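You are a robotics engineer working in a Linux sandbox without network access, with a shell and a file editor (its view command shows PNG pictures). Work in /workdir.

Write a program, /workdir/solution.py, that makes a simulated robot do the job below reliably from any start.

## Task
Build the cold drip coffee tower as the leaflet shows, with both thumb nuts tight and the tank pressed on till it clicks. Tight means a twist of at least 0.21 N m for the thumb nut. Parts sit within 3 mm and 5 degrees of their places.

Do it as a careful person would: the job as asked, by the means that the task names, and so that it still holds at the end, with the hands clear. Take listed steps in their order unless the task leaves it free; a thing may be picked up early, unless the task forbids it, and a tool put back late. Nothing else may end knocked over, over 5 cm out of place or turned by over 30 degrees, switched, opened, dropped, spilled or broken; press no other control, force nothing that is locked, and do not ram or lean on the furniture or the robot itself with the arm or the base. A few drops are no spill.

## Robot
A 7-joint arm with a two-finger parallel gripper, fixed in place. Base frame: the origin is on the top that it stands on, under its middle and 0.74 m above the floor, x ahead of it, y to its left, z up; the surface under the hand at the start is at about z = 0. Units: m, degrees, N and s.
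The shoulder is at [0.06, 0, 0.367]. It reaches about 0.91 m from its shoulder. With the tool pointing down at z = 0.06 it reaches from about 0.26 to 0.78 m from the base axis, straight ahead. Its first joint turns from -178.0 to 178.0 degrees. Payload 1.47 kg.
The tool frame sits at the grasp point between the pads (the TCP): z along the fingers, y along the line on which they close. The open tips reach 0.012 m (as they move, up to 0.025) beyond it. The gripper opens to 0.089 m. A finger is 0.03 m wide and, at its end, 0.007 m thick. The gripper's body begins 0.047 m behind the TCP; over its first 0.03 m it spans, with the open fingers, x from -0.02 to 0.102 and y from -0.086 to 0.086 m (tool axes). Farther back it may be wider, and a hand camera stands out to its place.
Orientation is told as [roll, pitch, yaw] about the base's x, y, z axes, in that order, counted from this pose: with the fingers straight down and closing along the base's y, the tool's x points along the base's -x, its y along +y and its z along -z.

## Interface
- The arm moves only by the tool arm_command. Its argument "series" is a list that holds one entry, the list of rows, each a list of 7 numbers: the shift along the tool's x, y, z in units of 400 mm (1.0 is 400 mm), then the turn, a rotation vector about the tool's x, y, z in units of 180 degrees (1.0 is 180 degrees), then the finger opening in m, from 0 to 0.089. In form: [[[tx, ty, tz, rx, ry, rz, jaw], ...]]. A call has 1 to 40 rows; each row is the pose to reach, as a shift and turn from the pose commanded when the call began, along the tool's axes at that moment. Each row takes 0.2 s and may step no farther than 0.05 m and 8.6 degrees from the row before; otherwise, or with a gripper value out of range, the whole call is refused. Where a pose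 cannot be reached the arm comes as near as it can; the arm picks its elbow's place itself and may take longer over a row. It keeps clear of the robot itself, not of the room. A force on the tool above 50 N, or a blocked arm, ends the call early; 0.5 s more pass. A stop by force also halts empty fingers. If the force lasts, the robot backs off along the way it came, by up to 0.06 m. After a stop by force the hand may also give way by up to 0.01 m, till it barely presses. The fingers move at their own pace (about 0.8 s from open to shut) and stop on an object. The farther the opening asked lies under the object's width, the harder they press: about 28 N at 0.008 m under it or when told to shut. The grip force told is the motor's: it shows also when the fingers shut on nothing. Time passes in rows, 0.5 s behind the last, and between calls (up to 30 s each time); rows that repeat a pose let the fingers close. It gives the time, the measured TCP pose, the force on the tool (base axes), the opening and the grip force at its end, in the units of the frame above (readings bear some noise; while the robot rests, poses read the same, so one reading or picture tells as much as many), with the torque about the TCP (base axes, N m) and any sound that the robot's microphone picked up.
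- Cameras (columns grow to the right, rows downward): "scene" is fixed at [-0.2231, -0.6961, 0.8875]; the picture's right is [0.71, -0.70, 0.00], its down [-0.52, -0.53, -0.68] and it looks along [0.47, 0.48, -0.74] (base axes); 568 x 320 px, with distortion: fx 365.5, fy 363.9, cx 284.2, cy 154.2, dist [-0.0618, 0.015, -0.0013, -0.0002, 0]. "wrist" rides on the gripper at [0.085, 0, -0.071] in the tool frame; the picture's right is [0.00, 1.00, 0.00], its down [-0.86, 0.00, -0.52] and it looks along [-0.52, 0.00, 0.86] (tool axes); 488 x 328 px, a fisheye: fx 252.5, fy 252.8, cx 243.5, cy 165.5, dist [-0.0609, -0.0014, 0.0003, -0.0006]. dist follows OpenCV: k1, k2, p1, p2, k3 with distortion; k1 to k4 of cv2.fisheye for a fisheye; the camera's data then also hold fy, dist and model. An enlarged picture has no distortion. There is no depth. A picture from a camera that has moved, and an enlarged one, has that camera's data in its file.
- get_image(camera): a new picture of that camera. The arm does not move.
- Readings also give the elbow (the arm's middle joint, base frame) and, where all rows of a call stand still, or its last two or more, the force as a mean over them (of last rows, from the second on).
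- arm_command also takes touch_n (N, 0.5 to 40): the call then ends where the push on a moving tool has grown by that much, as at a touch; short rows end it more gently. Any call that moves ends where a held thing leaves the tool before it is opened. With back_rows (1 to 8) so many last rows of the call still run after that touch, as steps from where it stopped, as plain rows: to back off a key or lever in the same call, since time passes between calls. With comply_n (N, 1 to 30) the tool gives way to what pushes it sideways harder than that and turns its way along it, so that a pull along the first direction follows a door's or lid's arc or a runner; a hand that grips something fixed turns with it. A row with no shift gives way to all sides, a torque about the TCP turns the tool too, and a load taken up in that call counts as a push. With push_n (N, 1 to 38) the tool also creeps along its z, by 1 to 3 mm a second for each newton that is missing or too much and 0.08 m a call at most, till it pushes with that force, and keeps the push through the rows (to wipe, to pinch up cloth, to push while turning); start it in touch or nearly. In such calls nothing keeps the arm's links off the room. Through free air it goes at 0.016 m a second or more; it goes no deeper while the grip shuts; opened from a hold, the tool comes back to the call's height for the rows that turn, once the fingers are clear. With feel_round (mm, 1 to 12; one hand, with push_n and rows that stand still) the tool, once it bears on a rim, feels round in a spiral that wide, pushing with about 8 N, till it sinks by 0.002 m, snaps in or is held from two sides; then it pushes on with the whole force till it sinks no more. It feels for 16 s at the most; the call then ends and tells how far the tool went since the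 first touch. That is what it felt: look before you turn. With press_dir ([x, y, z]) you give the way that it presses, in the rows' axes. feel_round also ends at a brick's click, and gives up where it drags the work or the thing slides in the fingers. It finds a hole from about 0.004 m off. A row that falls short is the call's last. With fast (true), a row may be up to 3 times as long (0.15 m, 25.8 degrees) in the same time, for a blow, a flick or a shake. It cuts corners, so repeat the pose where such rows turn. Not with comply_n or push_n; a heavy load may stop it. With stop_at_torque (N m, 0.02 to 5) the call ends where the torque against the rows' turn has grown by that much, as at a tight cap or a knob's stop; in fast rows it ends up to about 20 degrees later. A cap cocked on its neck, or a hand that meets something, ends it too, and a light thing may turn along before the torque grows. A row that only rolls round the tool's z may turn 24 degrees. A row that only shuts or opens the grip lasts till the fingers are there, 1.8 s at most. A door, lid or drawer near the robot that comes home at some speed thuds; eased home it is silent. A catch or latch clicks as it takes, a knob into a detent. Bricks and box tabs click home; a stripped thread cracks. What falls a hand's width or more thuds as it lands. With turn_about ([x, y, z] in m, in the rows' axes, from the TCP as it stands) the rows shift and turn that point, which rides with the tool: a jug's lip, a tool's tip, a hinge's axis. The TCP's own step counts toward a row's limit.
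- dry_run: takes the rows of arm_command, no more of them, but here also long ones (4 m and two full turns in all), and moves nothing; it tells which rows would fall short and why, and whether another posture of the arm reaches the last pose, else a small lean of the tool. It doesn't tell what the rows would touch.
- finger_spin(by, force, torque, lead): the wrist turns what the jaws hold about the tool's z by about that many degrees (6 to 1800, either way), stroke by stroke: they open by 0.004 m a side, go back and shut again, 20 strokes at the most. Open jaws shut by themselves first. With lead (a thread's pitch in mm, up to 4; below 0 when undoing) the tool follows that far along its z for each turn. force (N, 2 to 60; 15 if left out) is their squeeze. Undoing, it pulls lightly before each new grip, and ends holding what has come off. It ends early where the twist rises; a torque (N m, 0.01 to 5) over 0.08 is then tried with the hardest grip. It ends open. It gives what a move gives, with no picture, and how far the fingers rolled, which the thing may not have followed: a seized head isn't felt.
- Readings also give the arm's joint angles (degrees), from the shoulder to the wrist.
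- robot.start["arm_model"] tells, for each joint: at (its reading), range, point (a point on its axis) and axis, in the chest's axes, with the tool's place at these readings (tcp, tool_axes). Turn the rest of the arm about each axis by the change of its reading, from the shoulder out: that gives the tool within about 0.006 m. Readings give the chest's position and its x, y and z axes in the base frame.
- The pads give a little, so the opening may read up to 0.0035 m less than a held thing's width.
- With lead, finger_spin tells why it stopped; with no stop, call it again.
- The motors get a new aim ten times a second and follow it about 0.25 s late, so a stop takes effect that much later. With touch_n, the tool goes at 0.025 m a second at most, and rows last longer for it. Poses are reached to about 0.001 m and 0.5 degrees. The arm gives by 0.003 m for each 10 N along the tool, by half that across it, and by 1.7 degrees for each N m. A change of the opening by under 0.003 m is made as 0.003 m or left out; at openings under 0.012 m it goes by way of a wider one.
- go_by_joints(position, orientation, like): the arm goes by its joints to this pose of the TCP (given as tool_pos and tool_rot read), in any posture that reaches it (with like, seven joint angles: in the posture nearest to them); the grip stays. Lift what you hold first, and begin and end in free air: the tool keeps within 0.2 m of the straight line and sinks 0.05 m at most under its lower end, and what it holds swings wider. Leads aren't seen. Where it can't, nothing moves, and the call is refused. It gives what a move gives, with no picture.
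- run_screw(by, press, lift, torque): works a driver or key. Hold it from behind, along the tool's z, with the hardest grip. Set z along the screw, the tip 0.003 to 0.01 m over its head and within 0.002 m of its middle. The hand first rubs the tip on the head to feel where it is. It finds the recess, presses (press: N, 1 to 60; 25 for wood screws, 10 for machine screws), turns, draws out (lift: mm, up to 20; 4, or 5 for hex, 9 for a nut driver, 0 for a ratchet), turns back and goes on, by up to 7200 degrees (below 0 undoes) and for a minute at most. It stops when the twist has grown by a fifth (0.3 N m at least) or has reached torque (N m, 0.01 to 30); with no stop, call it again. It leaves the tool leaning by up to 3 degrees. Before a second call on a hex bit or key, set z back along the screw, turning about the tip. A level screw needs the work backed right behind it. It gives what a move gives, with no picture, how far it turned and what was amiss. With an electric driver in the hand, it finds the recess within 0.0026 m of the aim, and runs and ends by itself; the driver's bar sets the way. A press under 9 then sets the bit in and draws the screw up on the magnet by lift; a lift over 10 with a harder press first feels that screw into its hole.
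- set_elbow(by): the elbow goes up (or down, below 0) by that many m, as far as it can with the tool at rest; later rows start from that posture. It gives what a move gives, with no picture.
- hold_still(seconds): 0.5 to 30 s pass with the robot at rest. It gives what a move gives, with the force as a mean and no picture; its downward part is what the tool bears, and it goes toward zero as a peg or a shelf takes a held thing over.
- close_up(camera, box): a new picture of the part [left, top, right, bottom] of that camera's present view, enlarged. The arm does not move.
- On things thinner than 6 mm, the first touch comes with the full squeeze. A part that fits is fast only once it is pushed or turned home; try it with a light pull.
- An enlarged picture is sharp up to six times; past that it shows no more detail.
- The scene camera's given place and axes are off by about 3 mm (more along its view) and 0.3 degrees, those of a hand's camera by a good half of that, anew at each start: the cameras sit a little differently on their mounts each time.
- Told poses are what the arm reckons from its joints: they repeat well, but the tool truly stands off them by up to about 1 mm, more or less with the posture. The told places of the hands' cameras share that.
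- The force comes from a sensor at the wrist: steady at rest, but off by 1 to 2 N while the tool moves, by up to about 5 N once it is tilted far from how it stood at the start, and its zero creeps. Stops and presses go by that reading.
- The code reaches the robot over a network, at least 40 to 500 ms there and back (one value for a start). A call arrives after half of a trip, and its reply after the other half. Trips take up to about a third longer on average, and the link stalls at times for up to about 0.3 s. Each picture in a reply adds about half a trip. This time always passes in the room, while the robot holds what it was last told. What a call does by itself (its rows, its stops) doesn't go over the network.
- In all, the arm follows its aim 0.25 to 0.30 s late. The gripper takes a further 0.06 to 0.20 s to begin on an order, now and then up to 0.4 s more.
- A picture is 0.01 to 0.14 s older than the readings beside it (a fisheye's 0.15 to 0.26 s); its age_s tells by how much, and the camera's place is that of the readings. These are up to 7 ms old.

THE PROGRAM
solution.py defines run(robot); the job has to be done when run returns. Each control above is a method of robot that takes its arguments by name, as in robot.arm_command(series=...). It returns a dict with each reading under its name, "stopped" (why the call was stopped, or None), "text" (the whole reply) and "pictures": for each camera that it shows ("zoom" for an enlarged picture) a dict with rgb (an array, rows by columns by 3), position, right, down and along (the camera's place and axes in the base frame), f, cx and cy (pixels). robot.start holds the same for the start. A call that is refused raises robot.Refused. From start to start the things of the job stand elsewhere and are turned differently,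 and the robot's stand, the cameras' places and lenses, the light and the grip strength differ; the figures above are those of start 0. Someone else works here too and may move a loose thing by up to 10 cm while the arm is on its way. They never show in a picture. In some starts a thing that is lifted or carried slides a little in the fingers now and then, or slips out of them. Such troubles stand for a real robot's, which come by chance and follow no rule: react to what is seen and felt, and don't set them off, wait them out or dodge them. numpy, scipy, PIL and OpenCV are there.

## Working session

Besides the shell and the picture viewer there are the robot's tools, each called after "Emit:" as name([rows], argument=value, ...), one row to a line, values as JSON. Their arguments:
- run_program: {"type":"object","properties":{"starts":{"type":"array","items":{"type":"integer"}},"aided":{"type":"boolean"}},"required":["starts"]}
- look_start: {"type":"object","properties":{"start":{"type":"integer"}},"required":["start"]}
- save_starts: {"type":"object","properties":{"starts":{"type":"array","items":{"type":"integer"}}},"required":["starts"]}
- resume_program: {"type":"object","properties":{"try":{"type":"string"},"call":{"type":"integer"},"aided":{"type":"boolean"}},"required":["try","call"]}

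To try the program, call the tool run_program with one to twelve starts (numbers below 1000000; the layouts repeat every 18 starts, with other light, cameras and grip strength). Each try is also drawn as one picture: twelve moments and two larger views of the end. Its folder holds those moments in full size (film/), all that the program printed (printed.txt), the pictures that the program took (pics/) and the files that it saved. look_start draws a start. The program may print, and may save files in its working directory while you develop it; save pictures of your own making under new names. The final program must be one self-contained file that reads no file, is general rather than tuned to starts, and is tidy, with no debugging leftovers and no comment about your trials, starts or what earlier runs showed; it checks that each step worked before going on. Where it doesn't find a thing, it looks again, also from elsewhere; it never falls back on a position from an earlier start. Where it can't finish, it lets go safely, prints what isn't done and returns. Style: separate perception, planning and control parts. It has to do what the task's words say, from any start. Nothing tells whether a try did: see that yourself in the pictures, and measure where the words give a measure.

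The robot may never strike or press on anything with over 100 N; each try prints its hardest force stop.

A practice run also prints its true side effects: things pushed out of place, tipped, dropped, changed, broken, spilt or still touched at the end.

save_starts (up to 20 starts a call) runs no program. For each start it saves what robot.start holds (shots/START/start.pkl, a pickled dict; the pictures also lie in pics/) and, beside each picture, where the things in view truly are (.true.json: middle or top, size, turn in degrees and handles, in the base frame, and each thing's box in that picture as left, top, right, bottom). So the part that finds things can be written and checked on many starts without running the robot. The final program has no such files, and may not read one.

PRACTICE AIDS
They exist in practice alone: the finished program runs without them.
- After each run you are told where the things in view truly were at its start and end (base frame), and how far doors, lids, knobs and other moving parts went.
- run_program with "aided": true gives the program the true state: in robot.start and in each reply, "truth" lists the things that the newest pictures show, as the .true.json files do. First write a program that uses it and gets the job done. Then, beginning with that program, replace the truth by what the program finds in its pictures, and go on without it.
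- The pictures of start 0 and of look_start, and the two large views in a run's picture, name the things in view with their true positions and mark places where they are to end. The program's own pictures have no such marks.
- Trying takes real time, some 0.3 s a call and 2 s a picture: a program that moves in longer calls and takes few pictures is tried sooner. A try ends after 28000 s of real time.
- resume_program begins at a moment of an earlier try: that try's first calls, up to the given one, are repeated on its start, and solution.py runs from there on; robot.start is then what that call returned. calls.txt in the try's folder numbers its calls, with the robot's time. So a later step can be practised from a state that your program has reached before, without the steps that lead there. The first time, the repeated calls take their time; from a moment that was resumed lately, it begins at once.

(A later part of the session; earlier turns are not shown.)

```bash
cd /workdir; wc -l src/*; cat src/30_view.py
```

```text
   205 src/00_head.py
   138 src/10_robot.py
   346 src/20_parts.py
   143 src/30_view.py
   207 src/32_fit.py
   209 src/35_detect.py
    52 src/40_camera.py
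   354 src/50_plan.py
   101 src/70_arm.py
   153 src/75_scout.py
   219 src/80_hand.py
   213 src/85_fitter.py
   113 src/90_build.py
  2453 total

# ======================================================================================
# Perception: pictures
# ======================================================================================

class View:
    """A picture with its camera. For the wrist camera, opening tells where the fingers hide the view.

    Load are the solids of a part in the hand. Free, if set, marks the pixels that known things don't account for."""

    def __init__(self, picture, opening=None):
        self.rgb = picture["rgb"]
        self.size = np.array(self.rgb.shape[1::-1])
        self.focal = np.array([picture["f"], picture.get("fy", picture["f"])])
        self.centre = np.array([picture["cx"], picture["cy"]])
        self.lens, self.bend = picture.get("model"), picture.get("dist")
        axes = np.column_stack([picture["right"], picture["down"], picture["along"]])
        self.told = pose(picture["position"], Rotation.from_matrix(axes).as_matrix())
        self.at = self.told
        self.opening, self.load, self.tint, self.free = opening, [], None, None

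    def mount(self, error):
        """Puts the camera where it truly sits; error is its pose in the frame that the robot tells."""
        self.at = self.told @ error
        return self

    @cached_property
    def levels(self):
        """Log brightness, in which shade changes differences little."""
        return np.log(self.rgb.astype(np.float32) + 6)

    @cached_property
    def grain(self):
        """How much the pixels scatter, in steps of brightness."""
        rgb = self.rgb.astype(np.float32)
        return 1.48 * np.median(np.abs(cv2.GaussianBlur(rgb, (0, 0), 1) - cv2.GaussianBlur(rgb, (0, 0), 2)))

    @cached_property
    def materials(self):
        return materials(self, self.tint)

    @property
    def tool(self):
        return self.told @ inverse(CAMERA)

    @property
    def eye(self):
        return self.at[:3, 3]

    def project(self, points):
        p = (points - self.eye) @ self.at[:3, :3]
        if self.lens == "fisheye":
            r = np.hypot(p[..., 0], p[..., 1]) + 1e-9
            t = np.arctan2(r, p[..., 2])
            k, t2 = self.bend, np.minimum(t * t, 2.0)
            xy = p[..., :2] * (t * (1 + t2 * (k[0] + t2 * (k[1] + t2 * (k[2] + t2 * k[3])))) / r)[..., None]
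        else:
            xy = p[..., :2] / np.maximum(p[..., 2:], 1e-4)
            if self.bend is not None:
                r2 = np.minimum((xy * xy).sum(-1, keepdims=True), 4.0)
                xy = xy * (1 + r2 * (self.bend[0] + r2 * self.bend[1]))
        return self.centre + self.focal * xy

    def sample(self, image, pixels):
        """The image's values at these pixels, zero outside."""
        flat = np.clip(pixels.reshape(-1, 2), -10, 4000).astype(np.float32)
        padded = np.zeros((-(-len(flat) // 1024) * 1024, 2), np.float32)
        padded[:len(flat)] = flat
        values = cv2.remap(image, padded.reshape(-1, 1024, 2), None, cv2.INTER_LINEAR)
        return values.reshape(len(padded), -1)[:len(flat)].reshape(pixels.shape[:-1] + image.shape[2:])

    def paint(self, mask, solids, value):
        for solid in solids:
            points = solid.skin(np.clip(max(solid.half[:2]) / 3, 0.004, 0.02))
            points = points[(points - self.eye) @ self.at[:3, 2] > 0.01]
            if len(points) > 2:
                outline = cv2.convexHull(np.rint(8 * np.clip(self.project(points), -3000, 3000)).astype(np.int32))
                cv2.fillConvexPoly(mask, outline, value, shift=3)

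    @cached_property
    def hand(self):
        """The hand's solids that may stand in the picture."""
        solids = [] if self.opening is None else finger_solids(self.opening) + palm_solids()[:1]
        return [s.moved(self.tool) for s in solids]

    def inside(self, points):
        pixels = self.project(points)
        inside = ((pixels > 2) & (pixels < self.size - 3)).all(-1) & (unit(points - self.eye) @ self.at[:3, 2] > 0.53)
        return inside if self.free is None or not pixels.size else inside & (self.sample(self.free, pixels) > 0.5)

    def open_pixels(self):
        """1 where the picture shows the room, 0 where the hand or the lens's rim is."""
        mask = np.ones(self.rgb.shape[:2], np.uint8)
        if self.lens == "fisheye":
            rows, columns = np.indices(mask.shape)
            mask[np.hypot(columns - self.centre[0], rows - self.centre[1]) > 0.96 * self.focal[0]] = 0
        if self.opening is not None:
            self.paint(mask, self.hand, 0)
            rim = 2 * int(0.012 * self.focal[0]) + 1
            mask = cv2.erode(mask, np.ones((rim, rim), np.uint8))
        return mask.astype(np.float32)


def ramp(value, low, high):
    return np.clip((value - low) / (high - low), 0, 1).astype(np.float32)


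def ground_grid(low, high, step, height=0.0):
    """Points of a level grid, indexed by x and then y."""
    xs, ys = np.meshgrid(np.arange(low[0], high[0], step), np.arange(low[1], high[1], step), indexing="ij")
    return np.dstack([xs, ys, np.full_like(xs, height)]).astype(np.float32)


def find_table(views):
    """The blue table top as a box whose x axis points away from its open side."""
    cell, half = 0.01, (0.395, 0.6, 0.02)
    grid = ground_grid((-1.4, -1.4), (1.405, 1.405), cell)
    blue, seen = np.zeros((2,) + grid.shape[:2], np.float32)
    for view in views:
        red, green, blue_part = np.moveaxis(cv2.blur(view.rgb, (3, 3)).astype(np.float32) + 4, 2, 0)
        like_top = (blue_part > 1.22 * red) & (green > 1.08 * red) & (blue_part > 1.06 * green) & (blue_part > 60)
        pixels, free = view.project(grid), view.open_pixels()
        view.paint(free, STAND + [s.grown(0.01, 0) for s in POLE[:1]], 0)
        ahead = (grid - view.eye) @ view.at[:3, 2] > 0
        blue += view.sample(like_top * free, pixels) * ahead
        seen += view.sample(free, pixels) * ahead
    votes = np.where((blue > 0.7) & (blue > 0.3 * seen), 1, -0.3 * np.minimum(seen, 1)).astype(np.float32)

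    def placed(yaw):
        """The most votes that a table turned by yaw collects, and its pose there."""
        axes = turn(Z, yaw)
        cells = np.moveaxis((grid @ axes.T - grid[0, 0])[..., :2] / cell, 2, 0)
        sums = ndimage.uniform_filter(ndimage.map_coordinates(votes, cells, order=1),
                                      [2 * int(side / cell) + 1 for side in half[:2]], mode="constant")
        middle = axes @ grid[np.unravel_index(sums.argmax(), sums.shape)]
        return sums.max(), pose(middle - Z * half[2], turn(Z, yaw + 180 * (axes[:, 0] @ middle < 0)))

    rough = max(range(0, 180, 5), key=lambda yaw: placed(yaw)[0])
    share, at = max(map(placed, rough + np.arange(-4, 4.1, 0.5)), key=lambda found: found[0])
    if share < 0.1:
        raise Trouble("the table is not in view")
    return Solid(at, half)
```

View /workdir/runs/035_start191/pics/000_scene.png

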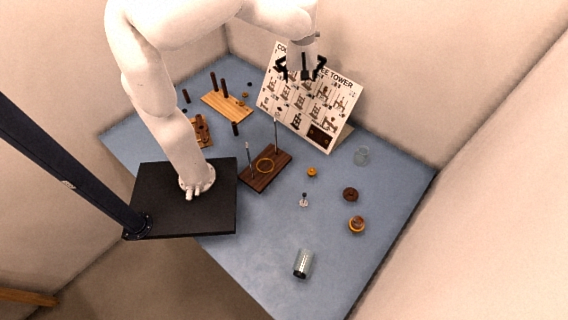

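```bash
cd /workdir; cat src/35_detect.py src/40_camera.py; cat dev/env.py; ls shots | tr '\n' ' '
```

```text
# ======================================================================================
# Perception: finding things by their colours
# ======================================================================================

def table_tint(views):
    """The table top's log red/green and green/blue ratios; other colours are told against them."""
    ratios = np.concatenate([-np.diff(view.levels, axis=2)[view.rgb[..., 2] > 70][::7] for view in views])
    return np.median(ratios[(ratios[:, 0] < -0.07) & (ratios[:, 1] < -0.07)], axis=0)


def materials(view, tint):
    """For each material, how much each pixel looks like it (0 to 1)."""
    levels = cv2.GaussianBlur(view.levels, (0, 0), np.clip(view.focal[0] / 800, 0.6, 1.5))
    red, yellow = np.moveaxis(-np.diff(levels, axis=2) - tint, 2, 0)
    off, green = np.hypot(red, yellow), yellow - red
    bare = levels[..., 1][(off < 0.05) & (view.rgb[..., 2] > 40)]
    light = levels[..., 1] - (max(4.7, np.percentile(bare, 60)) if bare.size > 2000 else 4.8)
    grey, lit = ramp(red, 0.38, 0.26) * ramp(yellow, 0.42, 0.3), ramp(light, -0.7, -0.4)
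    brass = ramp(green, 0.28, 0.42) * ramp(yellow, 0.3, 0.5) * ramp(light, -1.9, -1.4)
    sheen = cv2.GaussianBlur(np.clip(green - 0.4 * red, -0.08, 0.08), (0, 0), np.clip(view.focal[0] / 300, 0.8, 4))
    return {"anything": np.maximum(ramp(off, 0.07, 0.13), ramp(light, -1.3, -1.7)),
            "glass": ramp(sheen, 0.01, 0.036) * ramp(red, 0.2, 0.13) * lit,
            "white": ramp(red, 0.06, 0.11) * ramp(yellow, 0.03, 0.08) * grey * lit,
            "black": grey * ramp(light, -0.4, -0.7) * np.maximum(ramp(red, 0.01, 0.06), ramp(light, -0.9, -1.3)),
            "wood": ramp(red, 0.22, 0.35),
            "walnut": (ramp(red, 0.2, 0.36) * ramp(light, -0.2, -0.5)
                       * np.maximum(ramp(green, 0.06, -0.04), ramp(light, -1.5, -1.9))),
            "beech": ramp(red, 0.22, 0.33) * ramp(green, -0.02, 0.08) * ramp(light, -1.5, -1.1) * (1 - brass),
            "brass": brass,
            "amber": ramp(red, 0.08, 0.16) * ramp(yellow, 0.08, 0.16) * ramp(light, -1.7, -1.3)}


LAYERS, CELL = (0.003, 0.013, 0.025, 0.04, 0.055, 0.07, 0.1), 0.003


@lru_cache(maxsize=None)
def templates(kind, tilt):
    """For each turn of a part at that tilt: its pose, and kernels that weigh a material inside against outside."""
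    found = []
    period = 360 if kind.round and not kind.reversible else 180
    stout = kind.round and min(s.half[0] for s in kind.solids) > 0.004
    for yaw in [0] if kind.round and tilt % 180 == 0 else range(0, period, 20 if stout else 10):
        thing = Thing(kind, pose(axes=turn(Z, yaw)) @ kind.resting(tilt))
        solids = [s.grown(0, 0.003) for s in thing.solids if s.material]
        half = CELL * (4.5 + np.abs(thing.skin(0.05)[:, :2]).max() // CELL)
        grid = ground_grid((-half, -half), (half, half), CELL) + (CELL / 2, CELL / 2, 0)
        kernels = {}
        for level, material in itertools.product(LAYERS, sorted({s.material for s in solids})):
            inside = np.min([s.distance(grid + Z * level) for s in solids if s.material == material], axis=0) < 0
            outside = np.abs(ndimage.distance_transform_edt(~inside) - 2.4) < 1.05
            if inside.sum() > 4:
                kernels[material, level] = np.float32(inside / inside.sum() - 0.7 * outside / outside.sum())
        found.append((thing.at, kernels))
    return found


class Finder:
    """Finds things within radius of a point on the table, from pictures of the wrist camera."""

    def __init__(self, world, views, around, radius, ruled_out=()):
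        self.views = [copy(view) for view in views]
        corners = world.table.skin(2.0)
        self.grid = ground_grid(np.maximum(around - radius - 0.1, corners.min(0)),
                                np.minimum(around + radius + 0.1, corners.max(0)), CELL).astype(float)
        self.region = np.linalg.norm((self.grid - around)[..., :2], axis=2) < radius
        self.region &= world.table.grown(-0.01, 1).distance(self.grid) < 0
        self.inland = world.table.grown(-0.04, 1).distance(self.grid) < 0
        for spot in ruled_out:
            self.region &= np.linalg.norm((self.grid - spot)[..., :2], axis=2) > 0.02
        self.grid[..., 2] = world.ground(self.grid)
        self.layers, self.screens = {}, []
        for view in self.views:
            view.free = view.open_pixels()
        self._hide(world.screens())

    def _hide(self, solids):
        self.screens += solids
        for view in self.views:
            view.paint(view.free, [s.grown(0.001, 0.001) for s in solids], 0)

    def _layer(self, material, level):
        """How much the views, taken together, show that material at that level over the ground."""
        if level not in self.layers:
            points, total = self.grid + Z * level, 0
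            for view in self.views:
                weights = 1 / ((points - view.eye) ** 2).sum(-1).astype(np.float32) ** 2
                pixels = view.project(points).astype(np.float32)
                images = [image * view.free for image in view.materials.values()] + [view.free]
                total += np.array([cv2.remap(image, pixels, None, cv2.INTER_LINEAR) for image in images]) * weights
            self.layers[level] = dict(zip(self.views[0].materials, total[:-1] / (total[-1] + 0.5)))
        return self.layers[level][material]

    def _unclaimed(self, thing):
        return min(s.distance(thing.middle) for s in self.screens) > 0.006

    def _seeds(self, kind, tilt, count):
        """The most likely poses of a part of that kind at that tilt, roughly."""
        turns = templates(kind, tilt)
        scores = np.array([np.mean([cv2.filter2D(self._layer(*key), -1, kernel, borderType=cv2.BORDER_CONSTANT)
                                    for key, kernel in kernels.items()], axis=0) for _, kernels in turns])
        best = scores.max(0) * self.region
        cells = np.argwhere((best == ndimage.maximum_filter(best, 9)) & (best > 0.08))
        seeds = (Thing(kind, shifted(turns[scores[:, i, j].argmax()][0], self.grid[i, j]))
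                 for i, j in sorted(cells, key=lambda cell: -best[tuple(cell)]))
        return list(itertools.islice(filter(self._unclaimed, seeds), count))

    def views_of(self, thing, count=4):
        """The nearest views that show thing."""
        points = thing.skin(0.03)
        shown = [view for view in self.views if view.inside(points).mean() > 0.3]
        return sorted(shown, key=lambda view: np.linalg.norm(view.eye - thing.middle))[:count]

    def _candidates(self, kind, tilts, count):
        """Seeds moved to where their colours end at their outlines, each with how well they do."""
        slack = (0.005, 0.005, 0.0003, 0, 0, 8)
        found = [fit(seed, self.views_of(seed), slack, (0.012, 0.005), colour_response, self.screens)
                 for tilt in tilts for seed in self._seeds(kind, tilt, count)]
        return [(thing, score) for thing, score in found if score > 0.2]

    def _gain(self, thing):
        """The area in square cm that the thing would explain, less the area that speaks against it."""
        solids, gains = [s for s in thing.solids if s.material], []
        for view in self.views_of(thing):
            cover = np.zeros(view.rgb.shape[:2], np.float32)
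            view.paint(cover, solids, 1)
            like = np.max([view.materials[s.material] for s in solids], axis=0)
            pixel = 100 * np.linalg.norm(view.eye - thing.middle) / view.focal[0]
            gains.append(((like - 0.4) * cover * view.free).sum() * pixel ** 2)
        return np.mean(gains) if gains else 0.0

    def _choose(self, kinds, pool, worth):
        """Takes the worthiest things from the pool, one for each of the kinds at most."""
        kinds, chosen = list(kinds), []
        while True:
            pool = [entry for entry in pool if entry[0].kind in kinds and self._unclaimed(entry[0])]
            worths = [worth(*entry) for entry in pool]
            if max(worths, default=0) <= 0:
                return chosen
            chosen.append(pool.pop(int(np.argmax(worths)))[0])
            kinds.remove(chosen[-1].kind)
            self._hide(chosen[-1].solids)

    def guess(self, kinds, toppled=False):
        """Where things of these kinds seem to be, by their colours.

        Unless they may have toppled, only parts that roll are looked for on their sides."""
        pool = []
        for kind in dict.fromkeys(kinds if self.views else []):
            tilts = kind.stances if toppled else [0, 90] if kind.rolls else [0]
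            pool += self._candidates(kind, tilts, 3 + 2 * kinds.count(kind))
        return self._choose(kinds, pool, lambda thing, score: self._gain(thing) * score ** 2
                            * (1.3 if thing.tilt < 5 else 1) - 0.03)

    def long_shots(self, kinds):
        """Where outlines alone suggest things of these kinds, however they lie. Small parts may show no better."""
        self.region &= self.inland
        pool = [entry for kind in dict.fromkeys(kinds) for entry in self._candidates(kind, kind.stances, 12)]
        return self._choose(2 * kinds, pool, lambda _, score: score - 0.25)

    def oddments(self, kinds):
        """Where anything at all lies on the bare table, in case it is a thing of these kinds."""
        self.region &= self.inland & ndimage.binary_erosion(self.grid[..., 2] == 0, iterations=4)
        return self.guess([SOMETHING] * (2 + len(kinds)))

    def _propped(self, thing):
        """Poses that look much like that of thing, but lean on something."""
        kind, sight = thing.kind, thing.middle - self.views[0].eye
        if kind.rolls:
            leans = [pose(axes=turn(Z, bearing(thing.at[:3, 2]))) @ kind.resting(tilt) for tilt in (62, 73, 82, 98, 107, 118)]
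        elif kind.round:
            leans = [pose(axes=turn(Z, yaw)) @ kind.resting(tilt) for tilt in (18, 45) for yaw in range(0, 360, 45)]
        else:
            leans = [pose(Z * level, thing.at[:3, :3] @ turn(Y, pitch) @ turn(X, roll))
                     for level in (0.006, 0.016) for pitch in (0, 5, -5, 10, -10) for roll in (0, 15, -15)]
        for seed in (Thing(kind, at) for at in leans):
            middle = thing.middle + sight * (seed.middle[2] - thing.middle[2]) / sight[2]
            yield Thing(kind, shifted(seed.at, middle - seed.middle))

    def identify(self, kinds, guess, lenience):
        """The things of these kinds whose edges the views, being enlarged pictures of the guess, bear out.

        Lenience makes up for colours that show poorly."""
        def refined(thing, slack):
            thing = fit(thing, self.views, slack, (0.004, 0.0015), screens=self.screens)[0]
            return thing, evidence(thing, self.views, self.screens)[0]

        def worth(thing, _):
            share, length = evidence(thing, self.views, self.screens)
            if hidden(thing.middle + unit(thing.middle - eye) * 0.05, eye, self.screens[known:]):
                return 0
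            pale = max(0, 0.7 - lenience - colour_share(thing, self.views, self.screens))
            if share - 0.5 * pale < convincing(thing.kind):
                return 0
            return (share - 0.4) * length * (1.1 if thing.tilt < 5 else 1) - 0.035

        eye, known = self.views[0].eye, len(self.screens)
        seen, _ = local_fit(guess, self.views, SHIFTED, self.screens)
        pool = [(seen, 0)] if seen else []
        for kind in dict.fromkeys(kinds):
            matches = self._candidates(kind, kind.stances, 2)
            pool += [refined(thing, (0.002, 0.002, 0.0005, 0, 0, 3)) for thing, score in matches if score > 0.28]
            likeliest, score = max(matches, key=lambda match: match[1], default=(None, 0))
            may_lean = score > (0.6 if kind.round else 0.4) and (likeliest.tilt > 45 if kind.rolls else kind.height < 0.031)
            if may_lean and not any(share > convincing(kind) + 0.17 for _, share in pool):
                slack = (0.003, 0.003, 0.001, 8, 8, 8) if kind.round else TIPPED
                pool += [refined(seed, slack) for seed in self._propped(likeliest)]
        return self._choose(kinds, pool, worth)


class Camera:
    """Takes pictures with the wrist camera, and knows how it truly sits on the hand."""

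    def __init__(self, robot, arm):
        self.robot, self.arm = robot, arm
        self.lens = View(robot.start["pictures"]["wrist"])
        self.mount, self.error, self.tint = inverse(arm.at) @ self.lens.told, np.eye(4), None

    def _view(self, picture, load=()):
        view = View(picture, self.arm.opening).mount(self.error)
        view.tint, view.load = self.tint, list(load)
        self.arm.at = view.told @ inverse(self.mount)
        return view

    def learn_tint(self, views):
        self.tint = table_tint(views)
        for view in views:
            view.tint = self.tint

    def whole(self):
        self.arm.rest()
        return self._view(self.robot.get_image(camera="wrist")["pictures"]["wrist"])

    def sees(self, points):
        """Which of the points lie in the present view."""
        self.lens.at = self.arm.at @ self.mount @ self.error
        return self.lens.inside(points)

    def shows_well(self, thing, screens):
        """Whether thing is near, in full view, and seen from above but not straight down."""
        if not self.sees(thing.skin(0.03)).all():
            return False
        sight = thing.middle - self.lens.eye
        hand = [s.moved(self.arm.at).grown(0.006, 0.006) for s in finger_solids(self.arm.opening) + palm_solids()[:1]]
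        if any(hidden(point, self.lens.eye, screens + hand) for point in (thing.middle, thing.at[:3, 3] + Z * 0.004)):
            return False
        return np.linalg.norm(sight) < 0.45 and angle_between(sight, -Z) > 12 and angle_between(sight, self.lens.at[:3, 2]) < 30

    def zoom(self, points, margin, load=()):
        """An enlarged picture of the points, with a margin round them; None if too few of them are in view."""
        self.arm.rest()
        points = np.atleast_2d(points)
        seen = self.sees(points)
        if seen.mean() < 0.25:
            return None
        pixels = self.lens.project(points[seen])
        rim = margin * self.lens.focal[0] / np.linalg.norm(points[seen] - self.lens.eye, axis=1).min()
        middle, half = (pixels.min(0) + pixels.max(0)) / 2, np.maximum(np.ptp(pixels, axis=0) / 2 + rim, 40)
        corners = np.clip([middle - half, middle + half], 0, self.lens.size)
        return self._view(self.robot.close_up(camera="wrist", box=corners.ravel().tolist())["pictures"]["zoom"], load)
import sys,glob,pickle,os; sys.path.insert(0,'/workdir/dev')
from mont import mont
from cam0 import start,loadpic
for _f in sorted(glob.glob('/workdir/src/*.py')): exec(compile(open(_f).read(),_f,'exec'))
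np.set_printoptions(precision=4,suppress=True,linewidth=170)
def plane(v,o,eu,ev,ur,vr,S,grid=None,lab=2):
    U,V=np.meshgrid(np.arange(ur[0],ur[1],1/S),np.arange(vr[0],vr[1],1/S))
    im=v.sample(v.rgb[...,::-1].copy(),v.project(np.array(o)+U[...,None]*np.array(eu)+V[...,None]*np.array(ev)))
    im=(255*(im/255.)**0.75).astype('u1')
    if grid:
        for t in np.arange(np.ceil(ur[0]/grid)*grid,ur[1]-1/S,grid):
            x=int(round((t-ur[0])*S)); im[::5,x]=(0,0,255) if abs(t)>1e-6 else (0,255,0)
            if round(t/grid)%lab==0: cv2.putText(im,'%d'%round(t*1000),(x-8,im.shape[0]-4),0,0.35,(0,255,255),1)
        for t in np.arange(np.ceil(vr[0]/grid)*grid,vr[1]-1/S,grid):
            y=int(round((t-vr[0])*S)); im[y,::5]=(0,0,255) if abs(t)>1e-6 else (0,255,0)
            if round(t/grid)%lab==0: cv2.putText(im,'%d'%round(-t*1000),(0,y+3),0,0.35,(0,255,255),1)
    return im
exec(open('/workdir/dev/truthworld.py').read())
def overlay(v,things,scale=1,screens=()):
    im=(255*(v.rgb[...,::-1]/255.)**0.65).astype('u1').copy()
    if scale!=1: im=cv2.resize(im,None,fx=scale,fy=scale,interpolation=cv2.INTER_CUBIC)
    for th,col in things:
        e=visible_edges(th,v,screens)
        for u in (v.project(e.points)+0.5)*scale-0.5: cv2.circle(im,tuple(np.int32(np.round(u*16))),12,col,-1,cv2.LINE_AA,4)
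    return im
KINDS={k.name:k for k in NAMES.values()}
exec(open('/workdir/dev/hook.py').read().split('def _wrap')[0]); exec('def _hs'+open('/workdir/dev/hook.py').read().split('def _hs')[1].split('\n')[0])
def unview(d):
    v=View.__new__(View); v.free=None; v.__dict__.update(d); v.rgb=cv2.imdecode(d['jpg'],1); v.load=[Solid(*s) for s in d['load']]; return v
def TH(t): return Thing(_KINDS[t[0]],t[1])
def dump(run,tag): return pickle.load(open(glob.glob(f'/workdir/runs/{run}*/{tag}*.pkl')[0],'rb'))
def topview(w,c=(0.25,0),half=0.55,S=400,extra=(),title=''):
    im=np.full((S,S,3),255,'u1'); k=S/2/half
    px=lambda p:np.int32(np.c_[S/2-(p[:,1]-c[1])*k,S/2-(p[:,0]-c[0])*k])
    for ss,col in [([w.table],(250,225,200)),(STAND[:1]+STAND[2:]+POLE[:1],(90,90,90)),(w.fixtures,(200,200,200)),(w.board_solids(),(130,190,230)),(w.base.solids[:1],(60,90,140)),(w.base.solids[1:],(0,0,0))]+[(t.solids,(0,160,0) if t.kind.clear else (0,0,200)) for t in w.loose]:
        for s in ss: cv2.fillConvexPoly(im,cv2.convexHull(px(s.skin(0.01 if max(s.half)<0.1 else 0.1))),col)
    for t in w.loose: cv2.putText(im,t.kind.name.split()[-1][:3] if 'sleeve' not in t.kind.name else t.kind.name[:2],tuple(px(t.middle[None])[0]+(4,-4)),0,0.35,(0,0,0),1)
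    for P,col in extra:
        for u in px(P): cv2.circle(im,tuple(u),0,col,-1)
    cv2.putText(im,title,(3,14),0,0.5,(0,0,255),1); return im
0 1 10 11 12 13 14 15 16 17 191 2 3 4 5 6 7 8 9 900000 900001 900002 900003 900004 900005 900006 900007 900008 900009 900010 900011 900012 900013 900014 900015 900016 900017 900019 900037 
```

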